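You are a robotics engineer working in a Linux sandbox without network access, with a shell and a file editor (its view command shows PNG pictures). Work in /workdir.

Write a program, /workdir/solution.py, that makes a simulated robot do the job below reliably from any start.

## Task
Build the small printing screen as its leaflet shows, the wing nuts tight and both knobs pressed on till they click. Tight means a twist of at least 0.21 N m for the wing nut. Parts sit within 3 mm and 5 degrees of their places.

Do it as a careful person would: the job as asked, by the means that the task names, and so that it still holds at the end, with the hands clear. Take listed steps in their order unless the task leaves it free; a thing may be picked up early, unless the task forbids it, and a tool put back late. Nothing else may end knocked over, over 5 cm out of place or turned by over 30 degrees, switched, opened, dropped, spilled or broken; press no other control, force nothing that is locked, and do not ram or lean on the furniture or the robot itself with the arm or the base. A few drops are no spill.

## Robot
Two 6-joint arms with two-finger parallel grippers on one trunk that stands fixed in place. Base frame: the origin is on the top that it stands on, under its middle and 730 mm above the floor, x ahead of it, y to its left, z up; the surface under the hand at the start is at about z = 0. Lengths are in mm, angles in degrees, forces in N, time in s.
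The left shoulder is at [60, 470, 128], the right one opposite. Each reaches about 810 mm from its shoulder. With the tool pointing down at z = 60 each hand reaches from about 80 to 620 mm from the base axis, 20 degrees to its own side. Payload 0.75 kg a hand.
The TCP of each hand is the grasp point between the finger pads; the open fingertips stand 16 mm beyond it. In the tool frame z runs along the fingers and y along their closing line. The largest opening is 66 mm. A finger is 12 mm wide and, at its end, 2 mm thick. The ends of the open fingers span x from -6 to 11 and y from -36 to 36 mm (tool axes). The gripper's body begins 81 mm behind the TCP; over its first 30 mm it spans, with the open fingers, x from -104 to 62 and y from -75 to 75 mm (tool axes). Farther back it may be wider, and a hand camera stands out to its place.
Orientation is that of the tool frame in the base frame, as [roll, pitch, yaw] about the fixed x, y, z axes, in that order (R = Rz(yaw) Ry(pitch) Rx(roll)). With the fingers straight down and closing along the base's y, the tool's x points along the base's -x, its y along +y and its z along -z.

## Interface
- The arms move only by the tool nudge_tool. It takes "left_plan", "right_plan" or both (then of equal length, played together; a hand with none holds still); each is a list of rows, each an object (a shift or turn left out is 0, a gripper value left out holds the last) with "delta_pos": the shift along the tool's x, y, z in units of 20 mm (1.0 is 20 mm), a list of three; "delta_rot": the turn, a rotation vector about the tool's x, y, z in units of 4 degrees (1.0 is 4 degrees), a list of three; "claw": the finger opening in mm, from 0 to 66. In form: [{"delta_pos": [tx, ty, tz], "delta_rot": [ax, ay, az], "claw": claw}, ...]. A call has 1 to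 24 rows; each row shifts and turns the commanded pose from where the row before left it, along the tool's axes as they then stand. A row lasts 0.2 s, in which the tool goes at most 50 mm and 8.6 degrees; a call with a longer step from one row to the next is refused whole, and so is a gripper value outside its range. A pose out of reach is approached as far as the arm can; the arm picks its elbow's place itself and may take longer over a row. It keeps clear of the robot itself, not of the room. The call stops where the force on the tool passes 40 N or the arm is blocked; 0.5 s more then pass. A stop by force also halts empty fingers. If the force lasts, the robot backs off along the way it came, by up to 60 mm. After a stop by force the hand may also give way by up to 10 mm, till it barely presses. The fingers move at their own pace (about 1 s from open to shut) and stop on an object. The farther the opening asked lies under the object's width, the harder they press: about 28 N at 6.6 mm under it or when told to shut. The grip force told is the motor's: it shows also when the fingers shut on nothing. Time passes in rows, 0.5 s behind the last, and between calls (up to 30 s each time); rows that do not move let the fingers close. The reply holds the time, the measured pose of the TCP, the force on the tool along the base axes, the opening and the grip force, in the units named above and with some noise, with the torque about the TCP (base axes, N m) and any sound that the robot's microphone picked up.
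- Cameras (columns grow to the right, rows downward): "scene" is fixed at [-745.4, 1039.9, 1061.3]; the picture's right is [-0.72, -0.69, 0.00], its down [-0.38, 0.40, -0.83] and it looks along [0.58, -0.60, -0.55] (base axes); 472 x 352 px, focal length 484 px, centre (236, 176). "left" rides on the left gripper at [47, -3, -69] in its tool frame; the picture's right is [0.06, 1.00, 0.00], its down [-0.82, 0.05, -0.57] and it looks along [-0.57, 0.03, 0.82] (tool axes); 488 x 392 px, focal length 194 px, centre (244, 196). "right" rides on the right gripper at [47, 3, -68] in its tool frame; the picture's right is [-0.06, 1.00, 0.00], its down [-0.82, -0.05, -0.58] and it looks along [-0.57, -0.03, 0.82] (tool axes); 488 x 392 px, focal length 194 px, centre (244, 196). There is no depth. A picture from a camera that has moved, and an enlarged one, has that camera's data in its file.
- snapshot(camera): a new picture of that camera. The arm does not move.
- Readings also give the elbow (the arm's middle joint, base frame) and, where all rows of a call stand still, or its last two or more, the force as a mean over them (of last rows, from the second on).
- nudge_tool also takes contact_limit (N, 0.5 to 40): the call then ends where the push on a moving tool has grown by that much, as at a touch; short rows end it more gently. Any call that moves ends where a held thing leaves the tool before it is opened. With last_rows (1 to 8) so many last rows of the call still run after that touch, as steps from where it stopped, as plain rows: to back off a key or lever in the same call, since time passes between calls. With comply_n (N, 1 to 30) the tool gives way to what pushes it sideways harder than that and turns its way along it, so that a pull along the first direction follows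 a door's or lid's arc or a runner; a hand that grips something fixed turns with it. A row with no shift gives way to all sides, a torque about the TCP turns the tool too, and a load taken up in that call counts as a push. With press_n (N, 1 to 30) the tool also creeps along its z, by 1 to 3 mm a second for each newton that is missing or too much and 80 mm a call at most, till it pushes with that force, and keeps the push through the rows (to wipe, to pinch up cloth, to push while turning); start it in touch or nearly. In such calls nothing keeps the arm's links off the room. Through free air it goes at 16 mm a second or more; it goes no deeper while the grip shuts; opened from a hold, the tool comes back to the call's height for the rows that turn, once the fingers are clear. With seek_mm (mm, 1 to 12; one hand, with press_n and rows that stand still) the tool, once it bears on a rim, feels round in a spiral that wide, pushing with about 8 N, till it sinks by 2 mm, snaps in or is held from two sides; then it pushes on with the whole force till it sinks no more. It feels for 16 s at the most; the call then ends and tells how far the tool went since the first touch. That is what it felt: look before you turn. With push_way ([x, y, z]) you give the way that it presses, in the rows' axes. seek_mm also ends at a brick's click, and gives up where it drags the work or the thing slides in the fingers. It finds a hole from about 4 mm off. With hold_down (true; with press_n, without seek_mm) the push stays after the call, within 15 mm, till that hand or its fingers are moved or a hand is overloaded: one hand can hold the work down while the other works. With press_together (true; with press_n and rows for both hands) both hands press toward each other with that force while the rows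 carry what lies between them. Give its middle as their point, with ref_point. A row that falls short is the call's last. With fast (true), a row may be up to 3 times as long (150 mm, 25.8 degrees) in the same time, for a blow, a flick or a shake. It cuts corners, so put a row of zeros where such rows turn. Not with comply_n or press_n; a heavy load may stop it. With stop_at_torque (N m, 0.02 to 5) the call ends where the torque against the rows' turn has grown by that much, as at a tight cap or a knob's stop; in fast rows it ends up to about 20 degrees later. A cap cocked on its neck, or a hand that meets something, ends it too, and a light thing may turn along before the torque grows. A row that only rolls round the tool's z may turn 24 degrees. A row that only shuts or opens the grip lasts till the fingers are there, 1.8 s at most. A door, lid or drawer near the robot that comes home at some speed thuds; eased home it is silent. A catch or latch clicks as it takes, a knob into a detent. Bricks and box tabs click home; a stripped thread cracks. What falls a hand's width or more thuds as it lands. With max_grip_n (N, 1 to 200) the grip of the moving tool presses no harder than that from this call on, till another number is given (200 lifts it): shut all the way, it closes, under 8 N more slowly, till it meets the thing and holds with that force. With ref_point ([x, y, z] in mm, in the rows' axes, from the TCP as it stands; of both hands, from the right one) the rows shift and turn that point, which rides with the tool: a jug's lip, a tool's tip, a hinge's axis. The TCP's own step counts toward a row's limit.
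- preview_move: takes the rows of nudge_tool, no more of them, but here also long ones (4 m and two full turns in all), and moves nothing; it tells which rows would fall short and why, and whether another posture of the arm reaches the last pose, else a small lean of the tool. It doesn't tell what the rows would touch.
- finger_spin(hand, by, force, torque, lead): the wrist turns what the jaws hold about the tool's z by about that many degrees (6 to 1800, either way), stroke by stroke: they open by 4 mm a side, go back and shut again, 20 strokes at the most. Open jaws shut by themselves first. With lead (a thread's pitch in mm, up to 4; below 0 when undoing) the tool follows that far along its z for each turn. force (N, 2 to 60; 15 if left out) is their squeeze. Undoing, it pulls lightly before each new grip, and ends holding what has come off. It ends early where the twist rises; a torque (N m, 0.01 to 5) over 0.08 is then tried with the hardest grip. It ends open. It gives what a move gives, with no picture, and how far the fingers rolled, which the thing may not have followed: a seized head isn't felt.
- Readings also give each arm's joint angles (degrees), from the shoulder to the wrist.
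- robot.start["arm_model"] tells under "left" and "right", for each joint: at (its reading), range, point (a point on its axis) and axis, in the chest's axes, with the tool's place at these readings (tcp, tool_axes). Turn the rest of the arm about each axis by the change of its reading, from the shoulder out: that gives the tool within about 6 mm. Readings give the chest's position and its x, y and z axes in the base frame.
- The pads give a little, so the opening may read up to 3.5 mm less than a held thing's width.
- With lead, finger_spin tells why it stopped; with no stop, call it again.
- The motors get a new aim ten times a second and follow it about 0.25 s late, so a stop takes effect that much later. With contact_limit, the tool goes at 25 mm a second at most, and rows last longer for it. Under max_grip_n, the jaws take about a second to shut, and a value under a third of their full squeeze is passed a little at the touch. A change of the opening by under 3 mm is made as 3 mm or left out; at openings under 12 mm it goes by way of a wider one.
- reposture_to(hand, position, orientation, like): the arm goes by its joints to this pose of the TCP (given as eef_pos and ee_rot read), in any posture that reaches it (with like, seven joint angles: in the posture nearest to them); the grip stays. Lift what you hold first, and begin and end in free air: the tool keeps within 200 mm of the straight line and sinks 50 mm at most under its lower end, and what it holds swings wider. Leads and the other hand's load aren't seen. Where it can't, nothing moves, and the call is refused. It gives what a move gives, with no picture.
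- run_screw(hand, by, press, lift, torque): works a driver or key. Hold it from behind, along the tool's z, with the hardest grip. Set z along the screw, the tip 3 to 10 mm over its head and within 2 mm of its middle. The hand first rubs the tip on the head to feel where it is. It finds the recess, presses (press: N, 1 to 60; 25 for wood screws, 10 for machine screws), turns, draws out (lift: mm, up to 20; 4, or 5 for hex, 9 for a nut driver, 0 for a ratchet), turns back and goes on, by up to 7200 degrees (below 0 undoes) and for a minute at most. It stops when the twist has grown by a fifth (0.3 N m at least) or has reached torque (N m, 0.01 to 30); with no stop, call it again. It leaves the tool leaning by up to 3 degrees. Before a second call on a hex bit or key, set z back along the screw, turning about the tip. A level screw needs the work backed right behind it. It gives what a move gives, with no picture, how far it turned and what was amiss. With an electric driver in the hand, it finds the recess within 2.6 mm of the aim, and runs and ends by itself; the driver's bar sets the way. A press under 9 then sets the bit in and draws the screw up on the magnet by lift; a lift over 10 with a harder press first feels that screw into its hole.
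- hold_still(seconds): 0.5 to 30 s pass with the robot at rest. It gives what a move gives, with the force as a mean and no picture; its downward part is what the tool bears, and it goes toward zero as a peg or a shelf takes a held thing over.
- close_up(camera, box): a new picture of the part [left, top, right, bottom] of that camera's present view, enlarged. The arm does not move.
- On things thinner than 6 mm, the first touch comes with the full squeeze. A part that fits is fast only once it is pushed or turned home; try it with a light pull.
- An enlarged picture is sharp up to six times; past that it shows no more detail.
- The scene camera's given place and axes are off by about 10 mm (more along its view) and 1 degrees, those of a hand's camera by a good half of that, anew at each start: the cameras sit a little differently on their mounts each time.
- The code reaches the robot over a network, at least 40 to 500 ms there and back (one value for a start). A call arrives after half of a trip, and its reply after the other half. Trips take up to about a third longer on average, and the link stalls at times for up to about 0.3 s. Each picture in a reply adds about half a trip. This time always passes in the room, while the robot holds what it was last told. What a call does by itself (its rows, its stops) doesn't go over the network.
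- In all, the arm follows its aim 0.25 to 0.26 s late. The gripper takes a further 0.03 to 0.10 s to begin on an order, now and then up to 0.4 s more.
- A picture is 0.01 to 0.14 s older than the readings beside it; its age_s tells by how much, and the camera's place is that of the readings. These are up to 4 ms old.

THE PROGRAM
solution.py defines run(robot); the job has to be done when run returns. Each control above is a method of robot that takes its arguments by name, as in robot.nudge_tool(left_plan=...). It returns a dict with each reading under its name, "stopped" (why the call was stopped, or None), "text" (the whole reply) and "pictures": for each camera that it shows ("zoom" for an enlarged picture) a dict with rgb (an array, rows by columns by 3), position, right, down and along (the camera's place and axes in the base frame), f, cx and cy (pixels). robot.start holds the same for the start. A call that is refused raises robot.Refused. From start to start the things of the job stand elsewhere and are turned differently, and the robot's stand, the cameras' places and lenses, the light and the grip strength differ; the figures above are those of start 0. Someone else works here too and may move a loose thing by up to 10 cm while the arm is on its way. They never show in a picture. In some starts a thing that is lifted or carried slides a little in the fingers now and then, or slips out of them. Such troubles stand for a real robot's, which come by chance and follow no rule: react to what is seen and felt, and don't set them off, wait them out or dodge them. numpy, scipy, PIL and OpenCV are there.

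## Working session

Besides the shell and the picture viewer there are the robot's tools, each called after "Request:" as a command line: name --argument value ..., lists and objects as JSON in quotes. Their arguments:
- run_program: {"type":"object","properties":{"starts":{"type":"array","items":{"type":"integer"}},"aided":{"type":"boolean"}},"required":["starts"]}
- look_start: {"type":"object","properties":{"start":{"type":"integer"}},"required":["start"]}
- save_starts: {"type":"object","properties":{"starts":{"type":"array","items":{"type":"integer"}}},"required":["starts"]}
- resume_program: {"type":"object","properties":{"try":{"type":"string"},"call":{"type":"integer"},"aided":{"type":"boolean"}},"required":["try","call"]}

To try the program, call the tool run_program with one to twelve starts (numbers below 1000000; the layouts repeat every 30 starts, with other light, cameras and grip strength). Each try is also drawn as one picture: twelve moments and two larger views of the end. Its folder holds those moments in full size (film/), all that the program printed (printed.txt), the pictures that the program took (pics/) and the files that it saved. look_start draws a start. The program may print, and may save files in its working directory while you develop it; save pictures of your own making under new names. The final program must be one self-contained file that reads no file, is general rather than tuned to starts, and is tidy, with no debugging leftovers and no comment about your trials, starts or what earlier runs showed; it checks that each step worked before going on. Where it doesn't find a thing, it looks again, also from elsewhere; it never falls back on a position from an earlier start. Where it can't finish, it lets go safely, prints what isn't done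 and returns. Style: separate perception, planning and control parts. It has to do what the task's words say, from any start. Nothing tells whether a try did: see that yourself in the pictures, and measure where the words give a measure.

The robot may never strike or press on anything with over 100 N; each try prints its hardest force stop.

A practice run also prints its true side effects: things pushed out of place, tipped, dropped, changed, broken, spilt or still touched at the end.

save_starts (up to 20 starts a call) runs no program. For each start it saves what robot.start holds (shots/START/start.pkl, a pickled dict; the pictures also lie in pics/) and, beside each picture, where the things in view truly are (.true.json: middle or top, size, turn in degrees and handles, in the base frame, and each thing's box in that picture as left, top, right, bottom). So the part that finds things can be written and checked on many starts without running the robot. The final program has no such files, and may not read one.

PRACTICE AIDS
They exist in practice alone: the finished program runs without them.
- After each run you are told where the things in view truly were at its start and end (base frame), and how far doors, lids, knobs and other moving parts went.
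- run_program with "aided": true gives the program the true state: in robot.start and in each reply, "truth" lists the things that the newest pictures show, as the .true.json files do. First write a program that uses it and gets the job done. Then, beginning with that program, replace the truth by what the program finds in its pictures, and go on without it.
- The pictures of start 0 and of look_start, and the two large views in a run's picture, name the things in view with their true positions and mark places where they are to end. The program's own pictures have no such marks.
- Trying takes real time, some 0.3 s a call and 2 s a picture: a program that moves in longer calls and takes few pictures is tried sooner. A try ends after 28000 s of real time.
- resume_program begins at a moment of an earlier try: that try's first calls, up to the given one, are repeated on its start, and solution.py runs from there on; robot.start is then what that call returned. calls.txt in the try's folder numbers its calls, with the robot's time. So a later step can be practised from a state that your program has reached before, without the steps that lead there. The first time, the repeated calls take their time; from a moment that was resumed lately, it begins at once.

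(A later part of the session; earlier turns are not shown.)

View /workdir/pics/m.png

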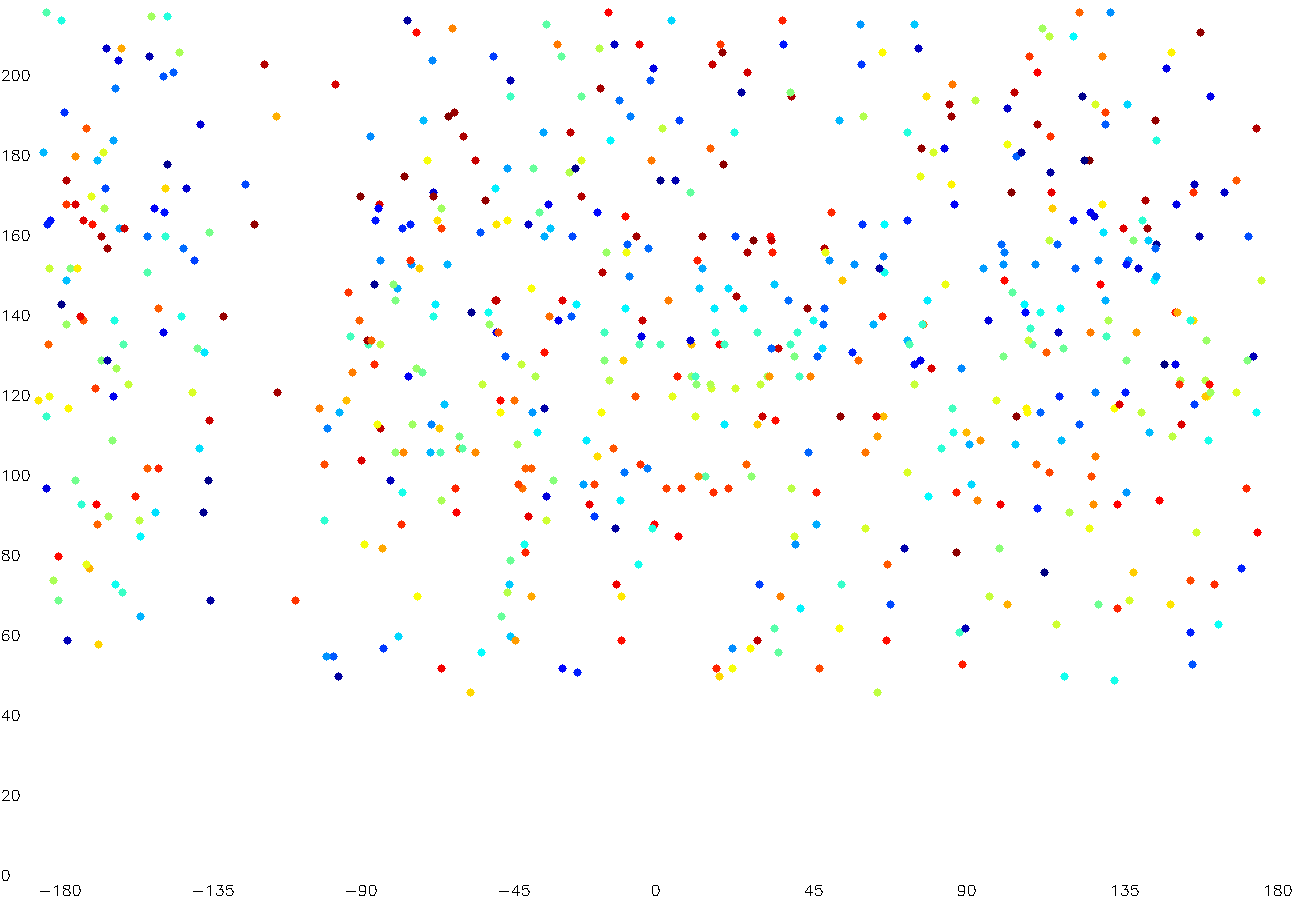

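```bash
cd /workdir/dev; cat > t26.py <<'EOF'
from dv import *
import pickle,sys
from scipy.optimize import least_squares
np.set_printoptions(precision=0,suppress=True,linewidth=200)
B,F=pickle.load(open('/tmp/B.pkl','rb'))
A=[(b[1],b[2]) for b in B]+[(f[1],f[2]) for f in F]; isb=np.arange(len(A))<len(B)
T=np.array([a[0] for a in A]); P=np.array([chain('right',a[1])[1] for a in A]); grp=np.array([b[0] for b in B]+[f[0] for f in F])
fore=P[:,2,None]+np.linspace(0,1,9)[None,:,None]*(P[:,3]-P[:,2])[:,None]
def parts(p):
    body=p[:6]; foot=p[6:12]; rf=p[12]; S=p[13:].reshape(-1,4)
    X=np.einsum('nij,kj->nki',T[:,:3,:3],S[:,:3])+T[:,None,:3,3]
    X=np.concatenate([X,fore],1); r=np.r_[S[:,3],np.full(9,rf)]
    tr=np.linalg.norm(np.maximum(np.stack([X[...,0]-body[0],np.abs(X[...,1])-body[1],X[...,2]-body[2],body[3]-X[...,2]],-1),0),axis=-1)-body[4]
    ft=np.linalg.norm(np.maximum(np.stack([X[...,0]-foot[0],np.abs(X[...,1]+470)-foot[1],X[...,2]-foot[2]],-1),0),axis=-1)-foot[3]
    ft[:,len(S):]=500
    return np.concatenate([tr-r,ft-r],1)
def res(p,s):
    d=parts(p); m=d.min(1); c=m-s*np.log(np.exp(-(d-m[:,None])/s).sum(1)) if s else m
    return np.r_[np.where(isb,c,np.minimum(c,0)),0.02*(p-p0)]
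rng=np.random.default_rng(int(sys.argv[1])); best=None
for trial in range(4):
    S=np.array([(0,23,10,10),(0,-23,10,10),(0,30,-45,30),(0,-30,-45,30),(0,55,-95,35),(0,-55,-95,35),(-70,0,-100,45),(60,0,-90,45),(0,0,-150,55),(0,0,-200,50)],float)
    S+=rng.normal(0,12,S.shape)*(trial>0)
    p0=np.r_[-94,183,600,0,130,0, 92,24,56,70,0,0, 80,S.ravel()]; p=p0.copy()
    for s in (6,2,0.5):
        p=least_squares(res,p,args=(s,),loss='soft_l1',f_scale=3,max_nfev=40).x
    r=res(p,0)[:len(A)]; sc=np.abs(r).mean()
    print(trial,round(sc,2),[np.round(np.percentile(r[isb&(grp==g)],[0,1,10,50,90,99,100])) for g in (0,1)],flush=True)
    if best is None or sc<best[0]: best=(sc,p)
p=best[1]; print(p[:13]); d=parts(p)[isb]; k=d.argmin(1); n=d.shape[1]//2
for j,s in enumerate(p[13:].reshape(-1,4)): print(s,(k==j).sum(),(k==j+n).sum())
print('fore',[(k==j).sum() for j in range(n-9,n)])
pickle.dump(p,open(f'/tmp/p{sys.argv[1]}.pkl','wb'))
EOF
time OMP_NUM_THREADS=1 python3 t26.py 1
```

```text
0 3.3 [array([-51., -12.,  -6.,   0.,   7.,  45.,  97.]), array([-15.,  -5.,  -1.,  -0.,   6.,  18.,  31.])]
1 3.31 [array([-51., -13.,  -6.,   0.,   7.,  44.,  96.]), array([-17.,  -6.,  -1.,  -0.,   6.,  17.,  31.])]
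2 3.35 [array([-51., -13.,  -5.,   0.,   7.,  43.,  96.]), array([-15.,  -6.,  -1.,  -0.,   6.,  17.,  31.])]
3 3.28 [array([-51., -13.,  -5.,   0.,   8.,  44.,  97.]), array([-27.,  -6.,  -1.,  -0.,   6.,  18.,  30.])]
[ 29. 264. 600.   0. -18.  -0. 106.  32.  52.  67.   0.   0.  96.]
[-1.  0.  0. 11.] 0 44
[ 11. -35. -24.  12.] 1 119
[  0.  26. -23.  21.] 0 190
[ -8. -32. -18.  11.] 0 101
[  -0.   29. -100.   49.] 5 100
[ -5. -47. -91.  34.] 0 95
[-102.   -2. -121.   18.] 16 32
[ 89. -15. -74. -24.] 0 24
[ -93. -125. -215.   17.] 31 3
[ -16.   13. -210.   78.] 15 2
fore [np.int64(92), np.int64(55), np.int64(59), np.int64(61), np.int64(57), np.int64(51), np.int64(39), np.int64(37), np.int64(54)]
real	1m35.205s
user	1m34.977s
sys	0m0.149s
```

```bash
cd /workdir/dev; cat > t27.py <<'EOF'
import sys; sys.argv=['',1]
exec(open('t26.py').read().split('rng=')[0])
p=pickle.load(open('/tmp/p1.pkl','rb')); p0=p
r=res(p,0)[:len(A)]; k=parts(p).argmin(1)
for i in list(np.argsort(-r*isb)[:40:2])+list(np.argsort(r)[:8]):
    print(grp[i],int(isb[i]),round(r[i]),k[i],T[i][:3,3],'wrist',P[i,3],'q',A[i][1], 'r',round(radius_of('right',T[i][:3,3])))
EOF
python3 t27.py
```

```text
0 1 97 20 [ 226. -635.   45.] wrist [ 191. -765.  193.] q [-66.  11. 125.  25.  80. -23.] r 234
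0 1 62 20 [ 219. -619.   60.] wrist [ 166. -702.  234.] q [-66.  -6. 137.  27.  68.   3.] r 218
0 1 56 20 [ 240. -570.  110.] wrist [ 138. -641.  266.] q [-65. -24. 146.  40.  71. -24.] r 206
0 1 45 26 [ 252. -605.   20.] wrist [ 151. -672.  179.] q [-66.  -1. 147.  49.  53. -30.] r 235
0 1 42 25 [ 208. -603.   80.] wrist [ 131. -626.  263.] q [-66. -27. 149.  28.  58. 126.] r 199
1 1 26 4 [  79. -292.  110.] wrist [  87. -354.  300.] q [ 77. -45. 151.   7.  57.   3.] r 179
0 1 23 18 [ 155. -278.   80.] wrist [  88. -346.  255.] q [ 77. -37. 157. -24.  38.  67.] r 214
1 1 21 18 [ 133. -351.  110.] wrist [  90. -342.  305.] q [ 77. -42. 149. -13.  73.  42.] r 139
0 1 20 19 [ 200. -512.   80.] wrist [ 321. -541.  236.] q [-15.  -3. 134.  -1.  88.  95.] r 146
1 1 18 18 [ 130. -243.   45.] wrist [  92. -337.  217.] q [ 76. -27. 160. -15.  17. 100.] r 238
0 1 18 24 [  91. -315.   45.] wrist [ 126. -338.  240.] q [ 63. -29. 156.  15.  53. 113.] r 158
1 1 17 18 [  94. -334.  110.] wrist [  94. -334.  310.] q [ 76. -40. 147.  -0.  73.  94.] r 140
0 1 17 19 [ 150. -359.   80.] wrist [ 234. -290.  248.] q [ 46.  -9. 137.   4.  84.  21.] r 143
0 1 16 22 [ 200. -449.   60.] wrist [ 323. -431.  217.] q [  8.  -1. 136.   0.  83.  78.] r 142
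1 1 16 10 [70. 26. 20.] wrist [190. -59. 155.] q [ 72.  31. 100.  63.  52. 148.] r 496
1 1 15 12 [ 69. -44.  45.] wrist [ 162. -156.  182.] q [ 72.  14. 124.  75.  40. -69.] r 426
1 1 14 10 [175.  35.  12.] wrist [189.  75. 207.] q [77. 50. 53.  1. 89. 74.] r 517
1 1 14 18 [ 126. -316.  110.] wrist [  92. -331.  306.] q [ 77. -39. 147.  -9.  66.  73.] r 168
1 1 14 11 [63. 16. 80.] wrist [183. -78. 209.] q [ 73.  22. 104.  63.  53. -73.] r 486
1 1 13 20 [ 152. -358.   80.] wrist [ 187. -297.  267.] q [ 54. -18. 141.  -2.  77.  70.] r 145
0 1 -51 10 [ 176. -498.  110.] wrist [ 104. -546.  290.] q [-60. -53. 156.  26.  80.  58.] r 119
1 1 -27 27 [ 178. -160.   45.] wrist [ 105. -278.  188.] q [  77.   -7.  152. -119.   15. -126.] r 332
0 1 -19 25 [ 165. -307.   20.] wrist [ 155. -354.  214.] q [ 51. -23. 158.  12.  33. 146.] r 194
1 0 -19 27 [  44. -231.   20.] wrist [ 125. -329.  174.] q [ 65. -10. 160.  76.  36.  44.] r 240
0 1 -18 24 [ 213. -407.   12.] wrist [ 213. -407.  212.] q [ 22. -18. 155.  -0.  43. 100.] r 166
0 0 -18 22 [ 126. -392.  110.] wrist [ 241. -490.  241.] q [ -6. -21. 150.  25.  94.   7.] r 102
1 0 -17 4 [  44. -198.   12.] wrist [  92. -327.  157.] q [  77.   -6.  163.  122.   26. -148.] r 272
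0 1 -16 25 [ 116. -305.   12.] wrist [ 112. -341.  209.] q [ 68. -24. 160.   5.  34. 141.] r 174
```

```bash
cd /workdir/dev; cat > t28.py <<'EOF'
from dv import *
import pickle
np.set_printoptions(precision=0,suppress=True,linewidth=200)
B,F=pickle.load(open('/tmp/B.pkl','rb'))
img=np.full((900,1300,3),255,np.uint8)
for L,col in ((B,(0,0,255)),(F,(0,160,0))):
  for b in L:
    q=b[2]; cv2.circle(img,(int(20+(q[0]-30)*24),int(450-q[1]*7)),3,col,-1)
for a in range(30,85,5): cv2.putText(img,str(a),(int(20+(a-30)*24),895),0,.5,(0,0,0))
for a in range(-60,61,20): cv2.putText(img,str(a),(0,450-a*7),0,.5,(0,0,0))
cv2.imwrite('/workdir/pics/m.png',img)
EOF
python3 t28.py
```

```text
(no output)
```

View /workdir/pics/m.png

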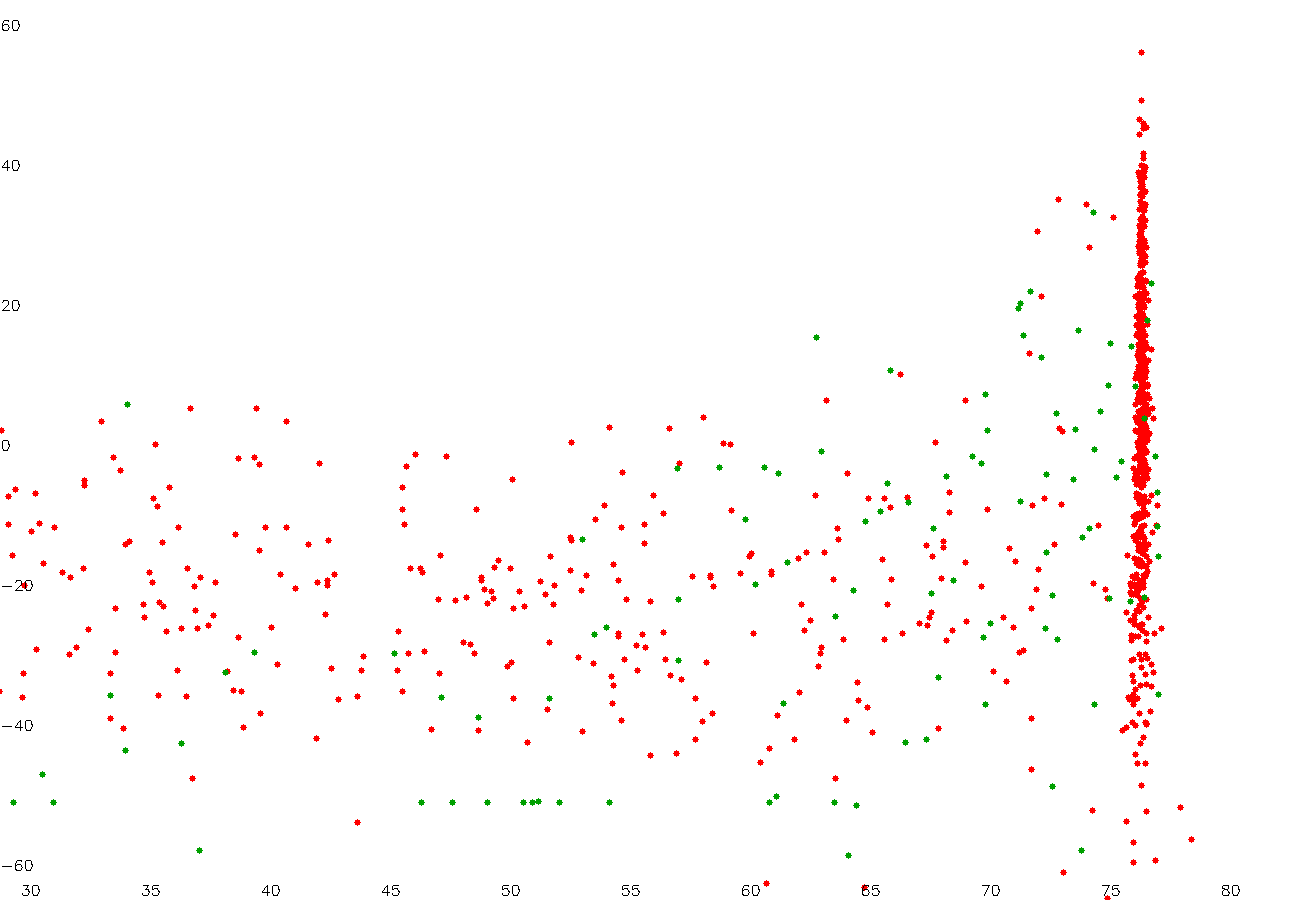

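```bash
cd /workdir/dev; cat > t29.py <<'EOF'
from dv import *
import pickle,sys
from scipy.optimize import least_squares
np.set_printoptions(precision=0,suppress=True,linewidth=200)
B,F=pickle.load(open('/tmp/B.pkl','rb'))
print(np.sort([b[2][0] for b in B])[:24])
wall=lambda q:q[0]>75.4 or q[0]<-64.5
F=F+[b for b in B if wall(b[2])]; B=[b for b in B if not wall(b[2])]
A=[(b[1],b[2]) for b in B]+[(f[1],f[2]) for f in F]; isb=np.arange(len(A))<len(B)
T=np.array([a[0] for a in A]); grp=np.array([b[0] for b in B]+[f[0] for f in F])
def parts(p):
    body=p[:2]; foot=p[2:6]; S=p[6:].reshape(-1,4)
    S=np.vstack([S,S[:3]*(1,-1,1,1)])
    X=np.einsum('nij,kj->nki',T[:,:3,:3],S[:,:3])+T[:,None,:3,3]; r=S[:,3]
    tr=np.hypot(X[...,0]+94,np.maximum(np.abs(X[...,1])-body[0],0))-body[1]
    ft=np.linalg.norm(np.maximum(np.stack([X[...,0]-foot[0],np.abs(X[...,1]+470)-foot[1],X[...,2]-foot[2]],-1),0),axis=-1)-foot[3]
    return np.concatenate([tr-r,ft-r],1)
def res(p,s):
    d=parts(p); m=d.min(1); c=m-s*np.log(np.exp(-(d-m[:,None])/s).sum(1)) if s else m
    return np.r_[np.where(isb,c,np.minimum(c,0)),0.02*(p-p0)]
if __name__=='__main__':
  rng=np.random.default_rng(int(sys.argv[1])); best=None
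  for trial in range(4):
    S=np.array([(3,23,12,3),(0,35,-35,15),(0,55,-95,25),(-80,0,-100,25),(60,0,-90,35),(0,0,-130,45),(0,0,-200,40)],float)
    S+=rng.normal(0,12,S.shape)*(trial>0)
    p0=np.r_[183,94, 92,24,56,70,S.ravel()]; p=p0.copy()
    for s in (6,2,0.5):
        p=least_squares(res,p,args=(s,),loss='soft_l1',f_scale=3,max_nfev=40).x
    r=res(p,0)[:len(A)]; sc=np.abs(r[isb]).mean()
    print(trial,round(sc,2),np.round(np.percentile(r[isb],[0,1,10,50,90,99,100])),r[~isb].min(),flush=True)
    if best is None or sc<best[0]: best=(sc,p)
  p=best[1]; print(p[:6]); d=parts(p)[isb]; k=d.argmin(1); n=d.shape[1]//2
  for j,s in enumerate(p[6:].reshape(-1,4)): print(s,(k==j).sum(),(k==j+n).sum())
  r=res(p,0)[:len(A)]; k=parts(p).argmin(1)
  for i in list(np.argsort(-r*isb)[:12])+list(np.argsort(r)[:6]):
    print(grp[i],int(isb[i]),round(r[i]),k[i],T[i][:3,3],'z',100*T[i][:3,2],'q',A[i][1], 'r',round(radius_of('right',T[i][:3,3])))
  pickle.dump(p,open(f'/tmp/p{sys.argv[1]}.pkl','wb'))
EOF
time OMP_NUM_THREADS=1 python3 t29.py 1
```

```text
[-66. -66. -66. -66. -66. -66. -66. -65. -65. -65. -65. -64. -64. -62. -62. -61. -60. -60. -57. -54. -54. -54. -53. -53.]
0 4.18 [-16. -12.  -6.   0.   7.  16.  22.] -15.848624346024735
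1 4.18 [-16. -12.  -6.   0.   7.  16.  22.] -15.846059396698571
2 3.84 [-16. -12.  -5.  -0.   8.  17.  29.] -15.948324679762308
3 4.18 [-16. -12.  -6.   0.   7.  16.  21.] -15.86216451806353
[-98. 146. 114.  38.  55.  38.]
[ -1.  23. -13.  38.] 3 174
[ 22.  45. -35.  23.] 1 60
[ -4.  41. -97.  58.] 0 65
[ -85.    2. -131.   54.] 0 35
[ 67.   1. -83.  19.] 0 27
[ -89. -144.    7.  -38.] 1 44
[   9.    2. -220.   26.] 0 0
1 1 29 0 [ 69. -44.  45.] z [-46.  56. -69.] q [ 72.  14. 124.  75.  40. -69.] r 426
1 1 22 7 [ 54. -48.  60.] z [-73. -22. -65.] q [ 73.  36.  84.  40.  93. -88.] r 422
0 1 18 10 [ 132. -347.   80.] z [-32. -42. -85.] q [ 57.  -9. 137.   2.  84. -67.] r 143
0 1 18 10 [  90. -348.   60.] z [-23. -68. -69.] q [ 73.   3. 136.   2.  87. 151.] r 126
0 1 18 12 [  94. -279.   20.] z [ -8.  34. -94.] q [ 68. -25. 162.  24.  29. -76.] r 194
0 1 17 17 [ 117. -354.  110.] z [-13.  61. -78.] q [ -5. -53. 161.  37.  86. -89.] r 129
0 1 17 10 [ 117. -344.   80.] z [ -3. -53. -85.] q [ 75. -11. 139.  -6.  83. -54.] r 138
1 1 17 1 [ 74. -39.  12.] z [-56. -12. -82.] q [74. 35. 88. 32. 77. 32.] r 431
1 1 17 17 [  92. -331.   60.] z [-15. -10. -98.] q [ 69. -26. 150.   6.  65. 123.] r 143
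0 1 16 17 [ 200. -512.   80.] z [-60.  15. -78.] q [-15.  -3. 134.  -1.  88.  95.] r 146
0 1 16 13 [ 232. -544.   60.] z [ 21. -39. -90.] q [   2.  -33.  158.  -33.   48. -162.] r 187
0 1 15 17 [ 168. -526.  110.] z [-65. -13. -75.] q [  -7.  -12.  137.  -12.   94. -132.] r 122
0 1 -16 13 [ 165. -307.   20.] z [  5.  24. -97.] q [ 51. -23. 158.  12.  33. 146.] r 194
0 0 -16 17 [ 126. -392.  110.] z [-57.  49. -66.] q [ -6. -21. 150.  25.  94.   7.] r 102
0 1 -15 13 [ 116. -305.   12.] z [  2.  18. -98.] q [ 68. -24. 160.   5.  34. 141.] r 174
0 1 -14 19 [ 213. -407.   12.] z [   0.   -0. -100.] q [ 22. -18. 155.  -0.  43. 100.] r 166
0 1 -12 10 [ 170. -538.   20.] z [-40.  34. -85.] q [ -35.   -2.  144.    3.   69. -162.] r 129
1 1 -12 19 [ 145. -277.   12.] z [-17.  64. -75.] q [ 29. -10. 164.  75.  42. -46.] r 211
real	0m58.187s
user	0m58.015s
sys	0m0.097s
```

```bash
cd /workdir/dev; cat > t30.py <<'EOF'
import sys
exec(open('t29.py').read().split('def parts')[0])
img=np.full((1000,1000,3),255,np.uint8)
for L,bad in ((B,1),(F,0)):
  for b in L:
    X=apply(b[1],[(4,23,16),(4,-23,16)]); p=b[1][:3,3]
    z=p[2]; col=cv2.applyColorMap(np.uint8([[np.clip(z/115*255,0,255)]]),cv2.COLORMAP_JET)[0,0].tolist()
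    c=(int(100+(50-p[1])*1.2),int(950-p[0]*3))
    if bad: cv2.circle(img,c,4,col,-1)
    else: cv2.drawMarker(img,c,(150,150,150),0,5)
for x in range(0,300,50): cv2.putText(img,str(x),(0,950-x*3),0,.5,(0,0,0))
for y in range(-650,100,50): cv2.putText(img,str(y),(int(85+(50-y)*1.2),990),0,.45,(0,0,0))
cv2.imwrite('/workdir/pics/m.png',img)
EOF
python3 t30.py
```

```text
[-66. -66. -66. -66. -66. -66. -66. -65. -65. -65. -65. -64. -64. -62. -62. -61. -60. -60. -57. -54. -54. -54. -53. -53.]
```

View /workdir/pics/m.png

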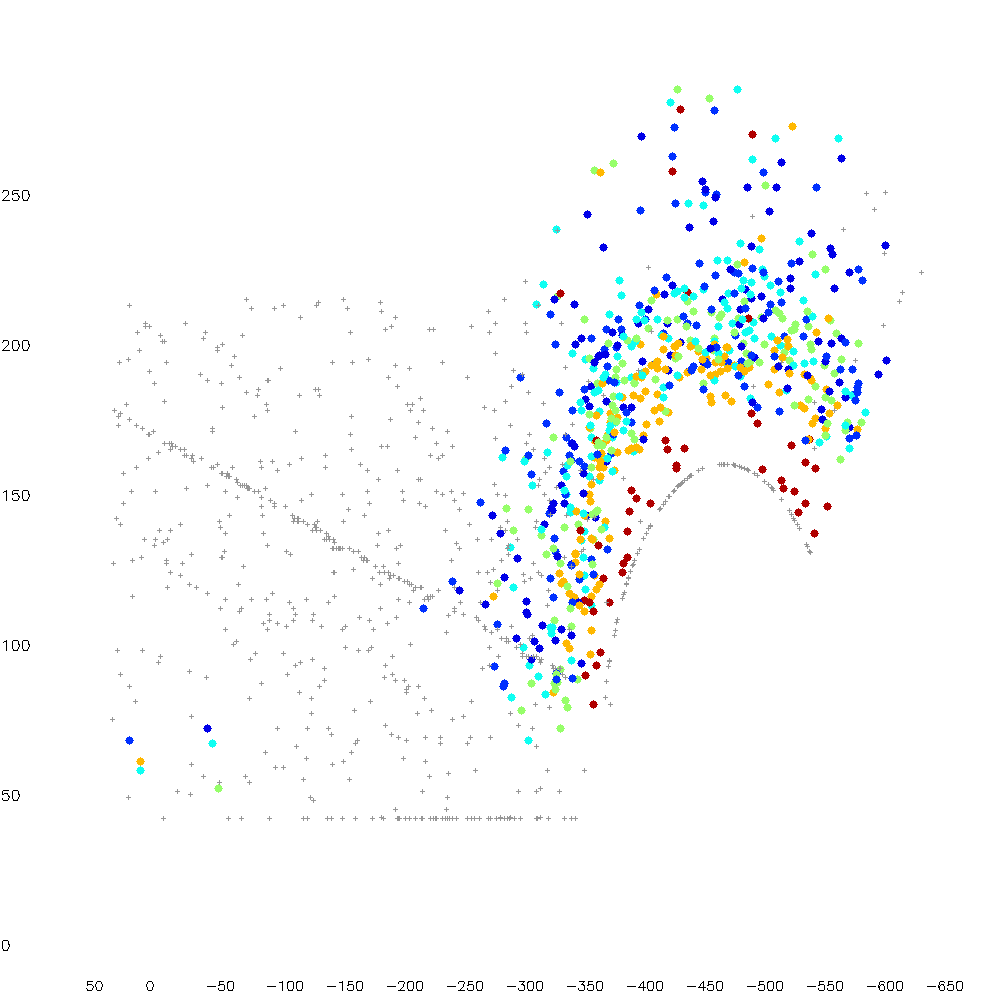

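View /workdir/start0/pics/000_scene.png

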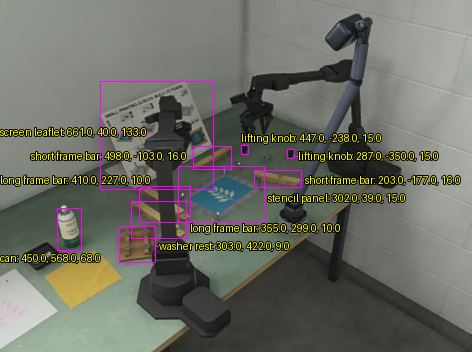

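```bash
cd /workdir/dev; cat > t31.py <<'EOF'
import sys
exec(open('t29.py').read().split('def parts')[0])
ok=np.hypot(T[:,0,3],T[:,1,3])>130; T=T[ok]; isb=isb[ok]; A=[a for a,o in zip(A,ok) if o]
Q=np.array([a[1] for a in A]); P=np.array([chain('right',a[1])[1] for a in A])
room=Room(); room.wall=-2000; room.leaflet=(0,0,5000)
def old(T):
    hand,load=apply(T,Room.HAND),apply(T,fingertips(44))
    return min(from_feet(load) - 76, from_feet(hand) - 38, from_feet(apply(T, [(0, 0, -150)])) - 130,from_feet(apply(T, [(0, 0, -50)])) - 108)
c=np.array([old(t) for t in T]); print('old',np.percentile(c[isb],[0,1,10,50,90,99,100]),c[~isb].min())
up=unit(P[:,2]-P[:,1])
def parts(p,mode):
    f=p[:8]; S=p[8:].reshape(-1,4); S=np.vstack([S,S[:3]*(1,-1,1,1)])
    X=np.einsum('nij,kj->nki',T[:,:3,:3],S[:,:3])+T[:,None,:3,3]-(60,-470,0); r=S[:,3]
    box=np.linalg.norm(np.maximum(np.stack([X[...,0]-f[0],np.abs(X[...,1])-f[1],X[...,2]-f[2]],-1),0),axis=-1)-f[3]
    cyl=np.hypot(np.maximum(np.hypot(X[...,0],X[...,1])-f[4],0),np.maximum(X[...,2]-f[5],0))-f[6]
    return np.concatenate([box-r]*(mode&1)+[cyl-r]*(mode>>1),1)
def res(p,s,mode):
    d=parts(p,mode); m=d.min(1); c=m-s*np.log(np.exp(-(d-m[:,None])/s).sum(1)) if s else m
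    return np.r_[np.where(isb,c,np.minimum(c,0)),0.03*(p-p0)]
rng=np.random.default_rng(0)
for mode in (1,2,3,3):
    S=np.array([(3,23,8,10),(0,35,-35,25),(0,45,-95,45),(-80,0,-120,45),(60,0,-90,25),(0,0,-180,45)],float)+rng.normal(0,5,(6,4))
    p0=np.r_[54,38,55,50, 40,100,30,0,S.ravel()]; p=p0.copy()
    if mode==2: p[4:7]=(60,55,50)
    for s in (6,2,0.5): p=least_squares(res,p,args=(s,mode),loss='soft_l1',f_scale=3,max_nfev=40).x
    r=res(p,0,mode)[:len(A)]; print(mode,np.abs(r[isb]).mean().round(2),np.percentile(r[isb],[0,1,10,50,90,99,100]),r[~isb].min().round(),p[:7]); print(p[8:].reshape(-1,4).tolist().__repr__()[:0],*p[8:].reshape(-1,4),np.bincount(parts(p,mode)[isb].argmin(1)))
EOF
time OMP_NUM_THREADS=1 python3 t31.py 1
```

```text
[-66. -66. -66. -66. -66. -66. -66. -65. -65. -65. -65. -64. -64. -62. -62. -61. -60. -60. -57. -54. -54. -54. -53. -53.]
old [-21. -12.  -1.  11.  26.  46.  51.] -22.526523511997098
1 4.1 [-16. -12.  -6.   0.   7.  15.  21.] -16.0 [ 48.  34.  52.  52.  40. 100.  30.]
 [-2.  0.  2. 23.] [  0.  26. -22.  33.] [ -2.  34. -96.  57.] [ -91.    2. -130.   43.] [ 72.   1. -82.   7.] [  -3.    6. -185.   43.] [ 24 191  91  31  22   0  17 217 100]
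2 0.35 [0. 0. 0. 0. 0. 0. 0.] 0.0 [ 54.  38.  55.  50. 223. 147. -32.]
 [-25.  -2. -28.  32.] [  2.  17. -49.  24.] [ -2.  46. -92.  29.] [ -70.   -8. -118.   31.] [ 60.   4. -74.  12.] [  -1.    1. -176.   32.] [692   0   0   0   0   0   1]
3 3.98 [-16. -11.  -5.   0.   7.  16.  20.] -17.0 [ 51.  36.  53.  48.  12. 121.  27.]
 [ -1.  23. -14.  31.] [ 22.  45. -35.  16.] [ -6.  42. -95.  51.] [ -97.    0. -119.   31.] [ 66.   2. -84.  14.] [   3.  -11. -180.   48.] [170  59  66  23  29   0 186  59  84   0   1   1  11   1   0   0   0   3]
3 0.23 [0. 0. 0. 0. 0. 0. 1.] -0.0 [ 86.  68.  99. -16. 148. 124. -15.]
 [  6.  31. -13.  15.] [-19. -84. -27.  14.] [ -15.   99. -105.   15.] [-131.   -4. -104.   15.] [  34.   -5. -109.   15.] [  -1.    7. -186.   40.] [  0   0   0   0   0   0   0   0   0 285   1  28  78  31   0 230   2  38]
real	0m30.541s
user	0m30.473s
sys	0m0.060s
```

```bash
cd /workdir/dev; cat > t32.py <<'EOF'
from dv import *
import pickle,re
from scipy.optimize import least_squares
np.set_printoptions(precision=0,suppress=True,linewidth=200)
R=[]
for r,g in (('048',66),('049',66),('050',30)):
    for side,T,q,t in pickle.load(open(f'/workdir/runs/{r}_start0/probe.pkl','rb')):
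        if -62<q[0]<73 and ('body' in t or 'every row' in t) and side=='right': R.append((T,g,"body" in t,0))
for side,poses,t in pickle.load(open('/workdir/runs/065_start0/probe.pkl','rb')):
    m=re.search(r'row (\d+): ([^;]*); short by ([\d.]+) mm and ([\d.]+)',t); k=int(m[1])-1 if m else len(poses)
    if k<5: continue
    q=solve_joints('right',poses[k-(not m)])
    R.append((poses[k-1],44,False,1))
    if m and -62<q[0]<74 and norm(poses[k][:2,3])>130: R.append((poses[k],44,True,1))
T=np.array([r[0] for r in R]); G=np.array([r[1] for r in R]); hit=np.array([r[2] for r in R]); new=np.array([r[3] for r in R])>0; sg=np.where(hit,1.,-1.)
def parts(p):
    f=p[:4]; S=p[4:].reshape(-1,4); S=np.vstack([S,S[:3]*(1,-1,1,1)])
    L=np.repeat(S[None,:,:3],len(T),0); L[:,[0,1],1]+=G[:,None]/2; L[:,[-3,-2],1]-=G[:,None]/2
    X=np.einsum('nij,nkj->nki',T[:,:3,:3],L)+T[:,None,:3,3]
    return np.linalg.norm(np.maximum(np.stack([X[...,0]-f[0],np.abs(X[...,1]+470)-f[1],X[...,2]-f[2]],-1),0),axis=-1)-f[3]-S[:,3]
def clear(p,s):
    d=parts(p); m=d.min(1); return m-s*np.log(np.exp(-(d-m[:,None])/s).sum(1)) if s else m
def res(p,s): return np.r_[np.sqrt(2*np.logaddexp(0,sg*clear(p,s)/3)),0.02*(p-p0)]
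def old(T,g):
    hand,load=apply(T,Room.HAND),apply(T,fingertips(g))
    return min(from_feet(load) - 76, from_feet(hand) - 38, from_feet(apply(T, [(0, 0, -150)])) - 130,from_feet(apply(T, [(0, 0, -50)])) - 108)
def show(n,c):
    for k in (~new,new): print(n,hit[k].sum(),(~hit[k]).sum(),'hit',np.percentile(c[hit&k],[50,75,90,97,100]),'free',np.percentile(c[~hit&k],[0,1,3,10]))
show('old',np.array([old(t,g) for t,g in zip(T,G)]))
p0=np.r_[108,34,52,52, 3,0,8,10, 0,4,-22,33, -2,34,-96,57, -91,2,-130,43, 72,1,-82,7, 0,0,-185,43.]; p=p0.copy()
for s in (3,0.7): p=least_squares(res,p,args=(s,),max_nfev=30).x
show('new',clear(p,0)); print(p[:4],*p[4:].reshape(-1,4),np.bincount(parts(p)[hit].argmin(1)))
EOF
time OMP_NUM_THREADS=1 python3 t32.py 1
```

```text
old 1720 2758 hit [-7.  1. 11. 19. 39.] free [-21.  -5.   1.   8.]
old 676 1449 hit [ 5. 14. 21. 35. 44.] free [-23. -20. -16.  -2.]
new 1720 2758 hit [-15.  -7.  -2.   3.  11.] free [-12.  -5.  -1.   4.]
new 676 1449 hit [-2.  1.  5.  8. 19.] free [-16. -10.  -7.  -1.]
[105.  32.  53.  55.] [ 0. -0. -5. 23.] [ -1.   4. -47.  40.] [ -2.  55. -98.  37.] [ -85.    2. -135.   45.] [ 68.   0. -89.   9.] [  -0.    0. -185.   43.] [372 650  76  46  42   0 391 737  82]
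real	0m28.211s
user	0m24.906s
sys	0m3.243s
```

```bash
cd /workdir; grep -n "from_feet\|\.clearance(\|joint_offsets\|failed_poses" src/*.py dev/world.py | cut -c1-170; cat dev/ed.py; sed -n 1,200p dev/world.py
```

```text
src/f_paths.py:34:def from_feet(X):
src/f_paths.py:50:        self.joint_offsets = {side: np.zeros(6) for side in SHOULDER}
src/f_paths.py:88:                   from_feet(load) - 76, from_feet(hand) - 38, from_feet(apply(T, [(0, 0, -150)])) - 130,
src/f_paths.py:89:                   from_feet(apply(T, [(0, 0, -50)])) - 108, 5 * (64 + q[0] * JOINT_SIGN[side][0]))
src/f_paths.py:94:        free = q is not None and within_limits(q - self.joint_offsets[side], margin) and self.clearance(side, q) > margin
src/f_paths.py:104:        offsets, ways = self.joint_offsets[side], []
src/f_paths.py:105:        needed = min(0, *(self.clearance(side, q + offsets, load) for q in (q0, q1))) - 5
src/f_paths.py:108:            if min(self.clearance(side, q + offsets, load) for q in path) > needed:
src/g_grips.py:174:    gap = min(gap_to_blocks(fingers, blocks), gap_to_blocks(hand[hand[:, 2] < 70], blocks) - 3, from_feet(fingers) - 79)
src/g_plan.py:56:        self.failed_poses, self.failed_seats, self.used_spots, self.spin_cache = [], [], [], {}
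src/g_plan.py:70:            failures = sum(norm(pose_error(tool, failed)) < 9 for failed in self.failed_poses)
src/j_job.py:71:            self.room.joint_offsets[side] = self.hands[side].arm.calibration.errors[:6]
src/j_job.py:149:        planner.failed_poses.append(transfer.grip.tool_for(origin))
import re,sys
def sub(path,old,new,count=1):
    p='/workdir/src/'+path; s=open(p).read()
    assert s.count(old)>=1,(path,old[:60]); assert count==0 or s.count(old)==count,(path,old[:60],s.count(old))
    open(p,'w').write(s.replace(old,new))
def method(path,name,new):
    """replace a def (with decorator) by new text ('' deletes)"""
    p='/workdir/src/'+path; s=open(p).read()
    m=list(re.finditer(r'^( *)(@\w+.*\n *)?def '+name+r'\(',s,re.M)); assert len(m)==1,(name,len(m)); m=m[0]
    ind=len(m.group(1)); e=re.compile(r'\n\n+(?= {0,%d}[^ \n])'%ind).search(s,m.end())
    end=e.start()+1 if e else len(s)
    if new: s=s[:m.start()]+new.strip('\n')+'\n'+s[end:]
    else: s=s[:m.start()]+s[e.end():] if e and (ind==0 or s[e.end()]==' ') else s[:m.start()].rstrip('\n')+'\n'+s[end:]
    open(p,'w').write(s)
from layouts import *
KINDS={'long frame bar':LONG_BAR,'short frame bar':SHORT_BAR,'washer':WASHER,'wing nut':NUT,'lifting knob':KNOB}
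def world(n):
    sc,room=Scene(),Room(); fixed=np.zeros(GRID.shape[:2],bool); rng=np.random.default_rng(n)
    for t in layout(n):
        c,yaw=t['centre'],t.get('yaw',0); T=flat_pose(c[0],c[1],yaw)
        if t['name']=='stencil panel': sc.panel=T
        elif t['name'] in KINDS:
            k=KINDS[t['name']]
            if k is NUT: T=flat_pose(c[0],c[1],rng.uniform(0,360))@k.stances[1]
            if k is WASHER: T=T@shift(z=17)
            sc.parts.append(Part(k,T))
        elif t['name']=='washer rest': sc.rest=T
        else:
            fixed|=cells_under(T,t['size'][0]/2,t['size'][1]/2)
    W=sc.loose(WASHER)
    if sc.rest is None and W: sc.rest=pose(W[0].pose[:3,:3],(*np.mean([w.pose[:2,3] for w in W],0),0))
    low=min(p.outline()[:,1].min() for p in sc.parts); can=[t['centre'][1] for t in layout(n) if t['name'] in('can','glue can nozzle')]
    wall=can[0]-1152 if can else -584 if low>-530 else -684 if low>-630 else -784
    fixed|=GRID[...,1]<wall
    if not any('leaflet' in t['name'] for t in layout(n)): fixed|=cells_under(flat_pose(700,30 if n!=25 else -200,0),95,210)
    room.take_limits(fixed,np.ones_like(fixed))
    sc.elbow_room=distances(fixed|(cells_under(sc.rest,75,55) if sc.rest is not None else False))
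    return sc,room
def simulate(n,verbose=False):
    sc,room=world(n); P=Planner(sc,room); out=[]; t0=time.time()
    def do(tr):
        p=tr.part
        out.append(f"{tr.side[0].upper()}{'m' if tr.seat is not None else 'p' if p.upright else 'e'}{tr.cost:.0f}")
        if verbose: print(tr.side,p.kind.name,p.middle,'->',tr.seat,tr.goal[:3,3],round(tr.cost),tilt_of(tr.grip.tool_for(p.pose)),tilt_of(tr.grip.tool_for(tr.goal)))
        if tr.seat is not None: p.seat,p.pose,p.fast=tr.seat,tr.goal,True; P.used_spots.clear()
        else: p.pose=tr.at_rest; P.used_spots.append(p.middle[:2])
    def sh():
        pl=P.panel_shift()
        if not pl: out.append('NOSHIFT'); return False
        pull,hit,swept=pl
        if hit:
            tr=P.clearing(hit[0],swept)
            if not tr: out.append('NOCLEAR'); return False
            out.append('c:'); do(tr)
        else:
            e=pose_error(pull.goal,sc.panel); out.append(f'<{pull.side[0]} {e[0]:.0f},{e[1]:.0f},{e[5]:.0f}>'); sc.move_panel(pull.goal)
        return True
    for kind in LEAFLET_ORDER:
        out.append('|')
        for it in range(20):
            if not sc.unfinished_seats(kind) or not sc.loose(kind): break
            if kind in SMALL_PARTS and not P.workable(sc.panel,SMALL_PARTS) and sh(): continue
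            tr=P.next_transfer(kind)
            if tr: do(tr)
            elif P.workable(sc.panel,[kind]) or not sh(): out.append('STUCK'+str([p.middle[:2].round().tolist() for p in sc.loose(kind)])); break
        else: out.append('LOOP')
    print(n,f'{time.time()-t0:.0f}s',' '.join(out),flush=True)
if __name__=='__main__':
    a=[int(x) for x in sys.argv[1:] if x.isdigit()]
    if 'v' in sys.argv: simulate(a[0],True)
    else:
        import multiprocessing as mp
        with mp.Pool(2) as p: p.map(simulate,a or range(30),1)
```

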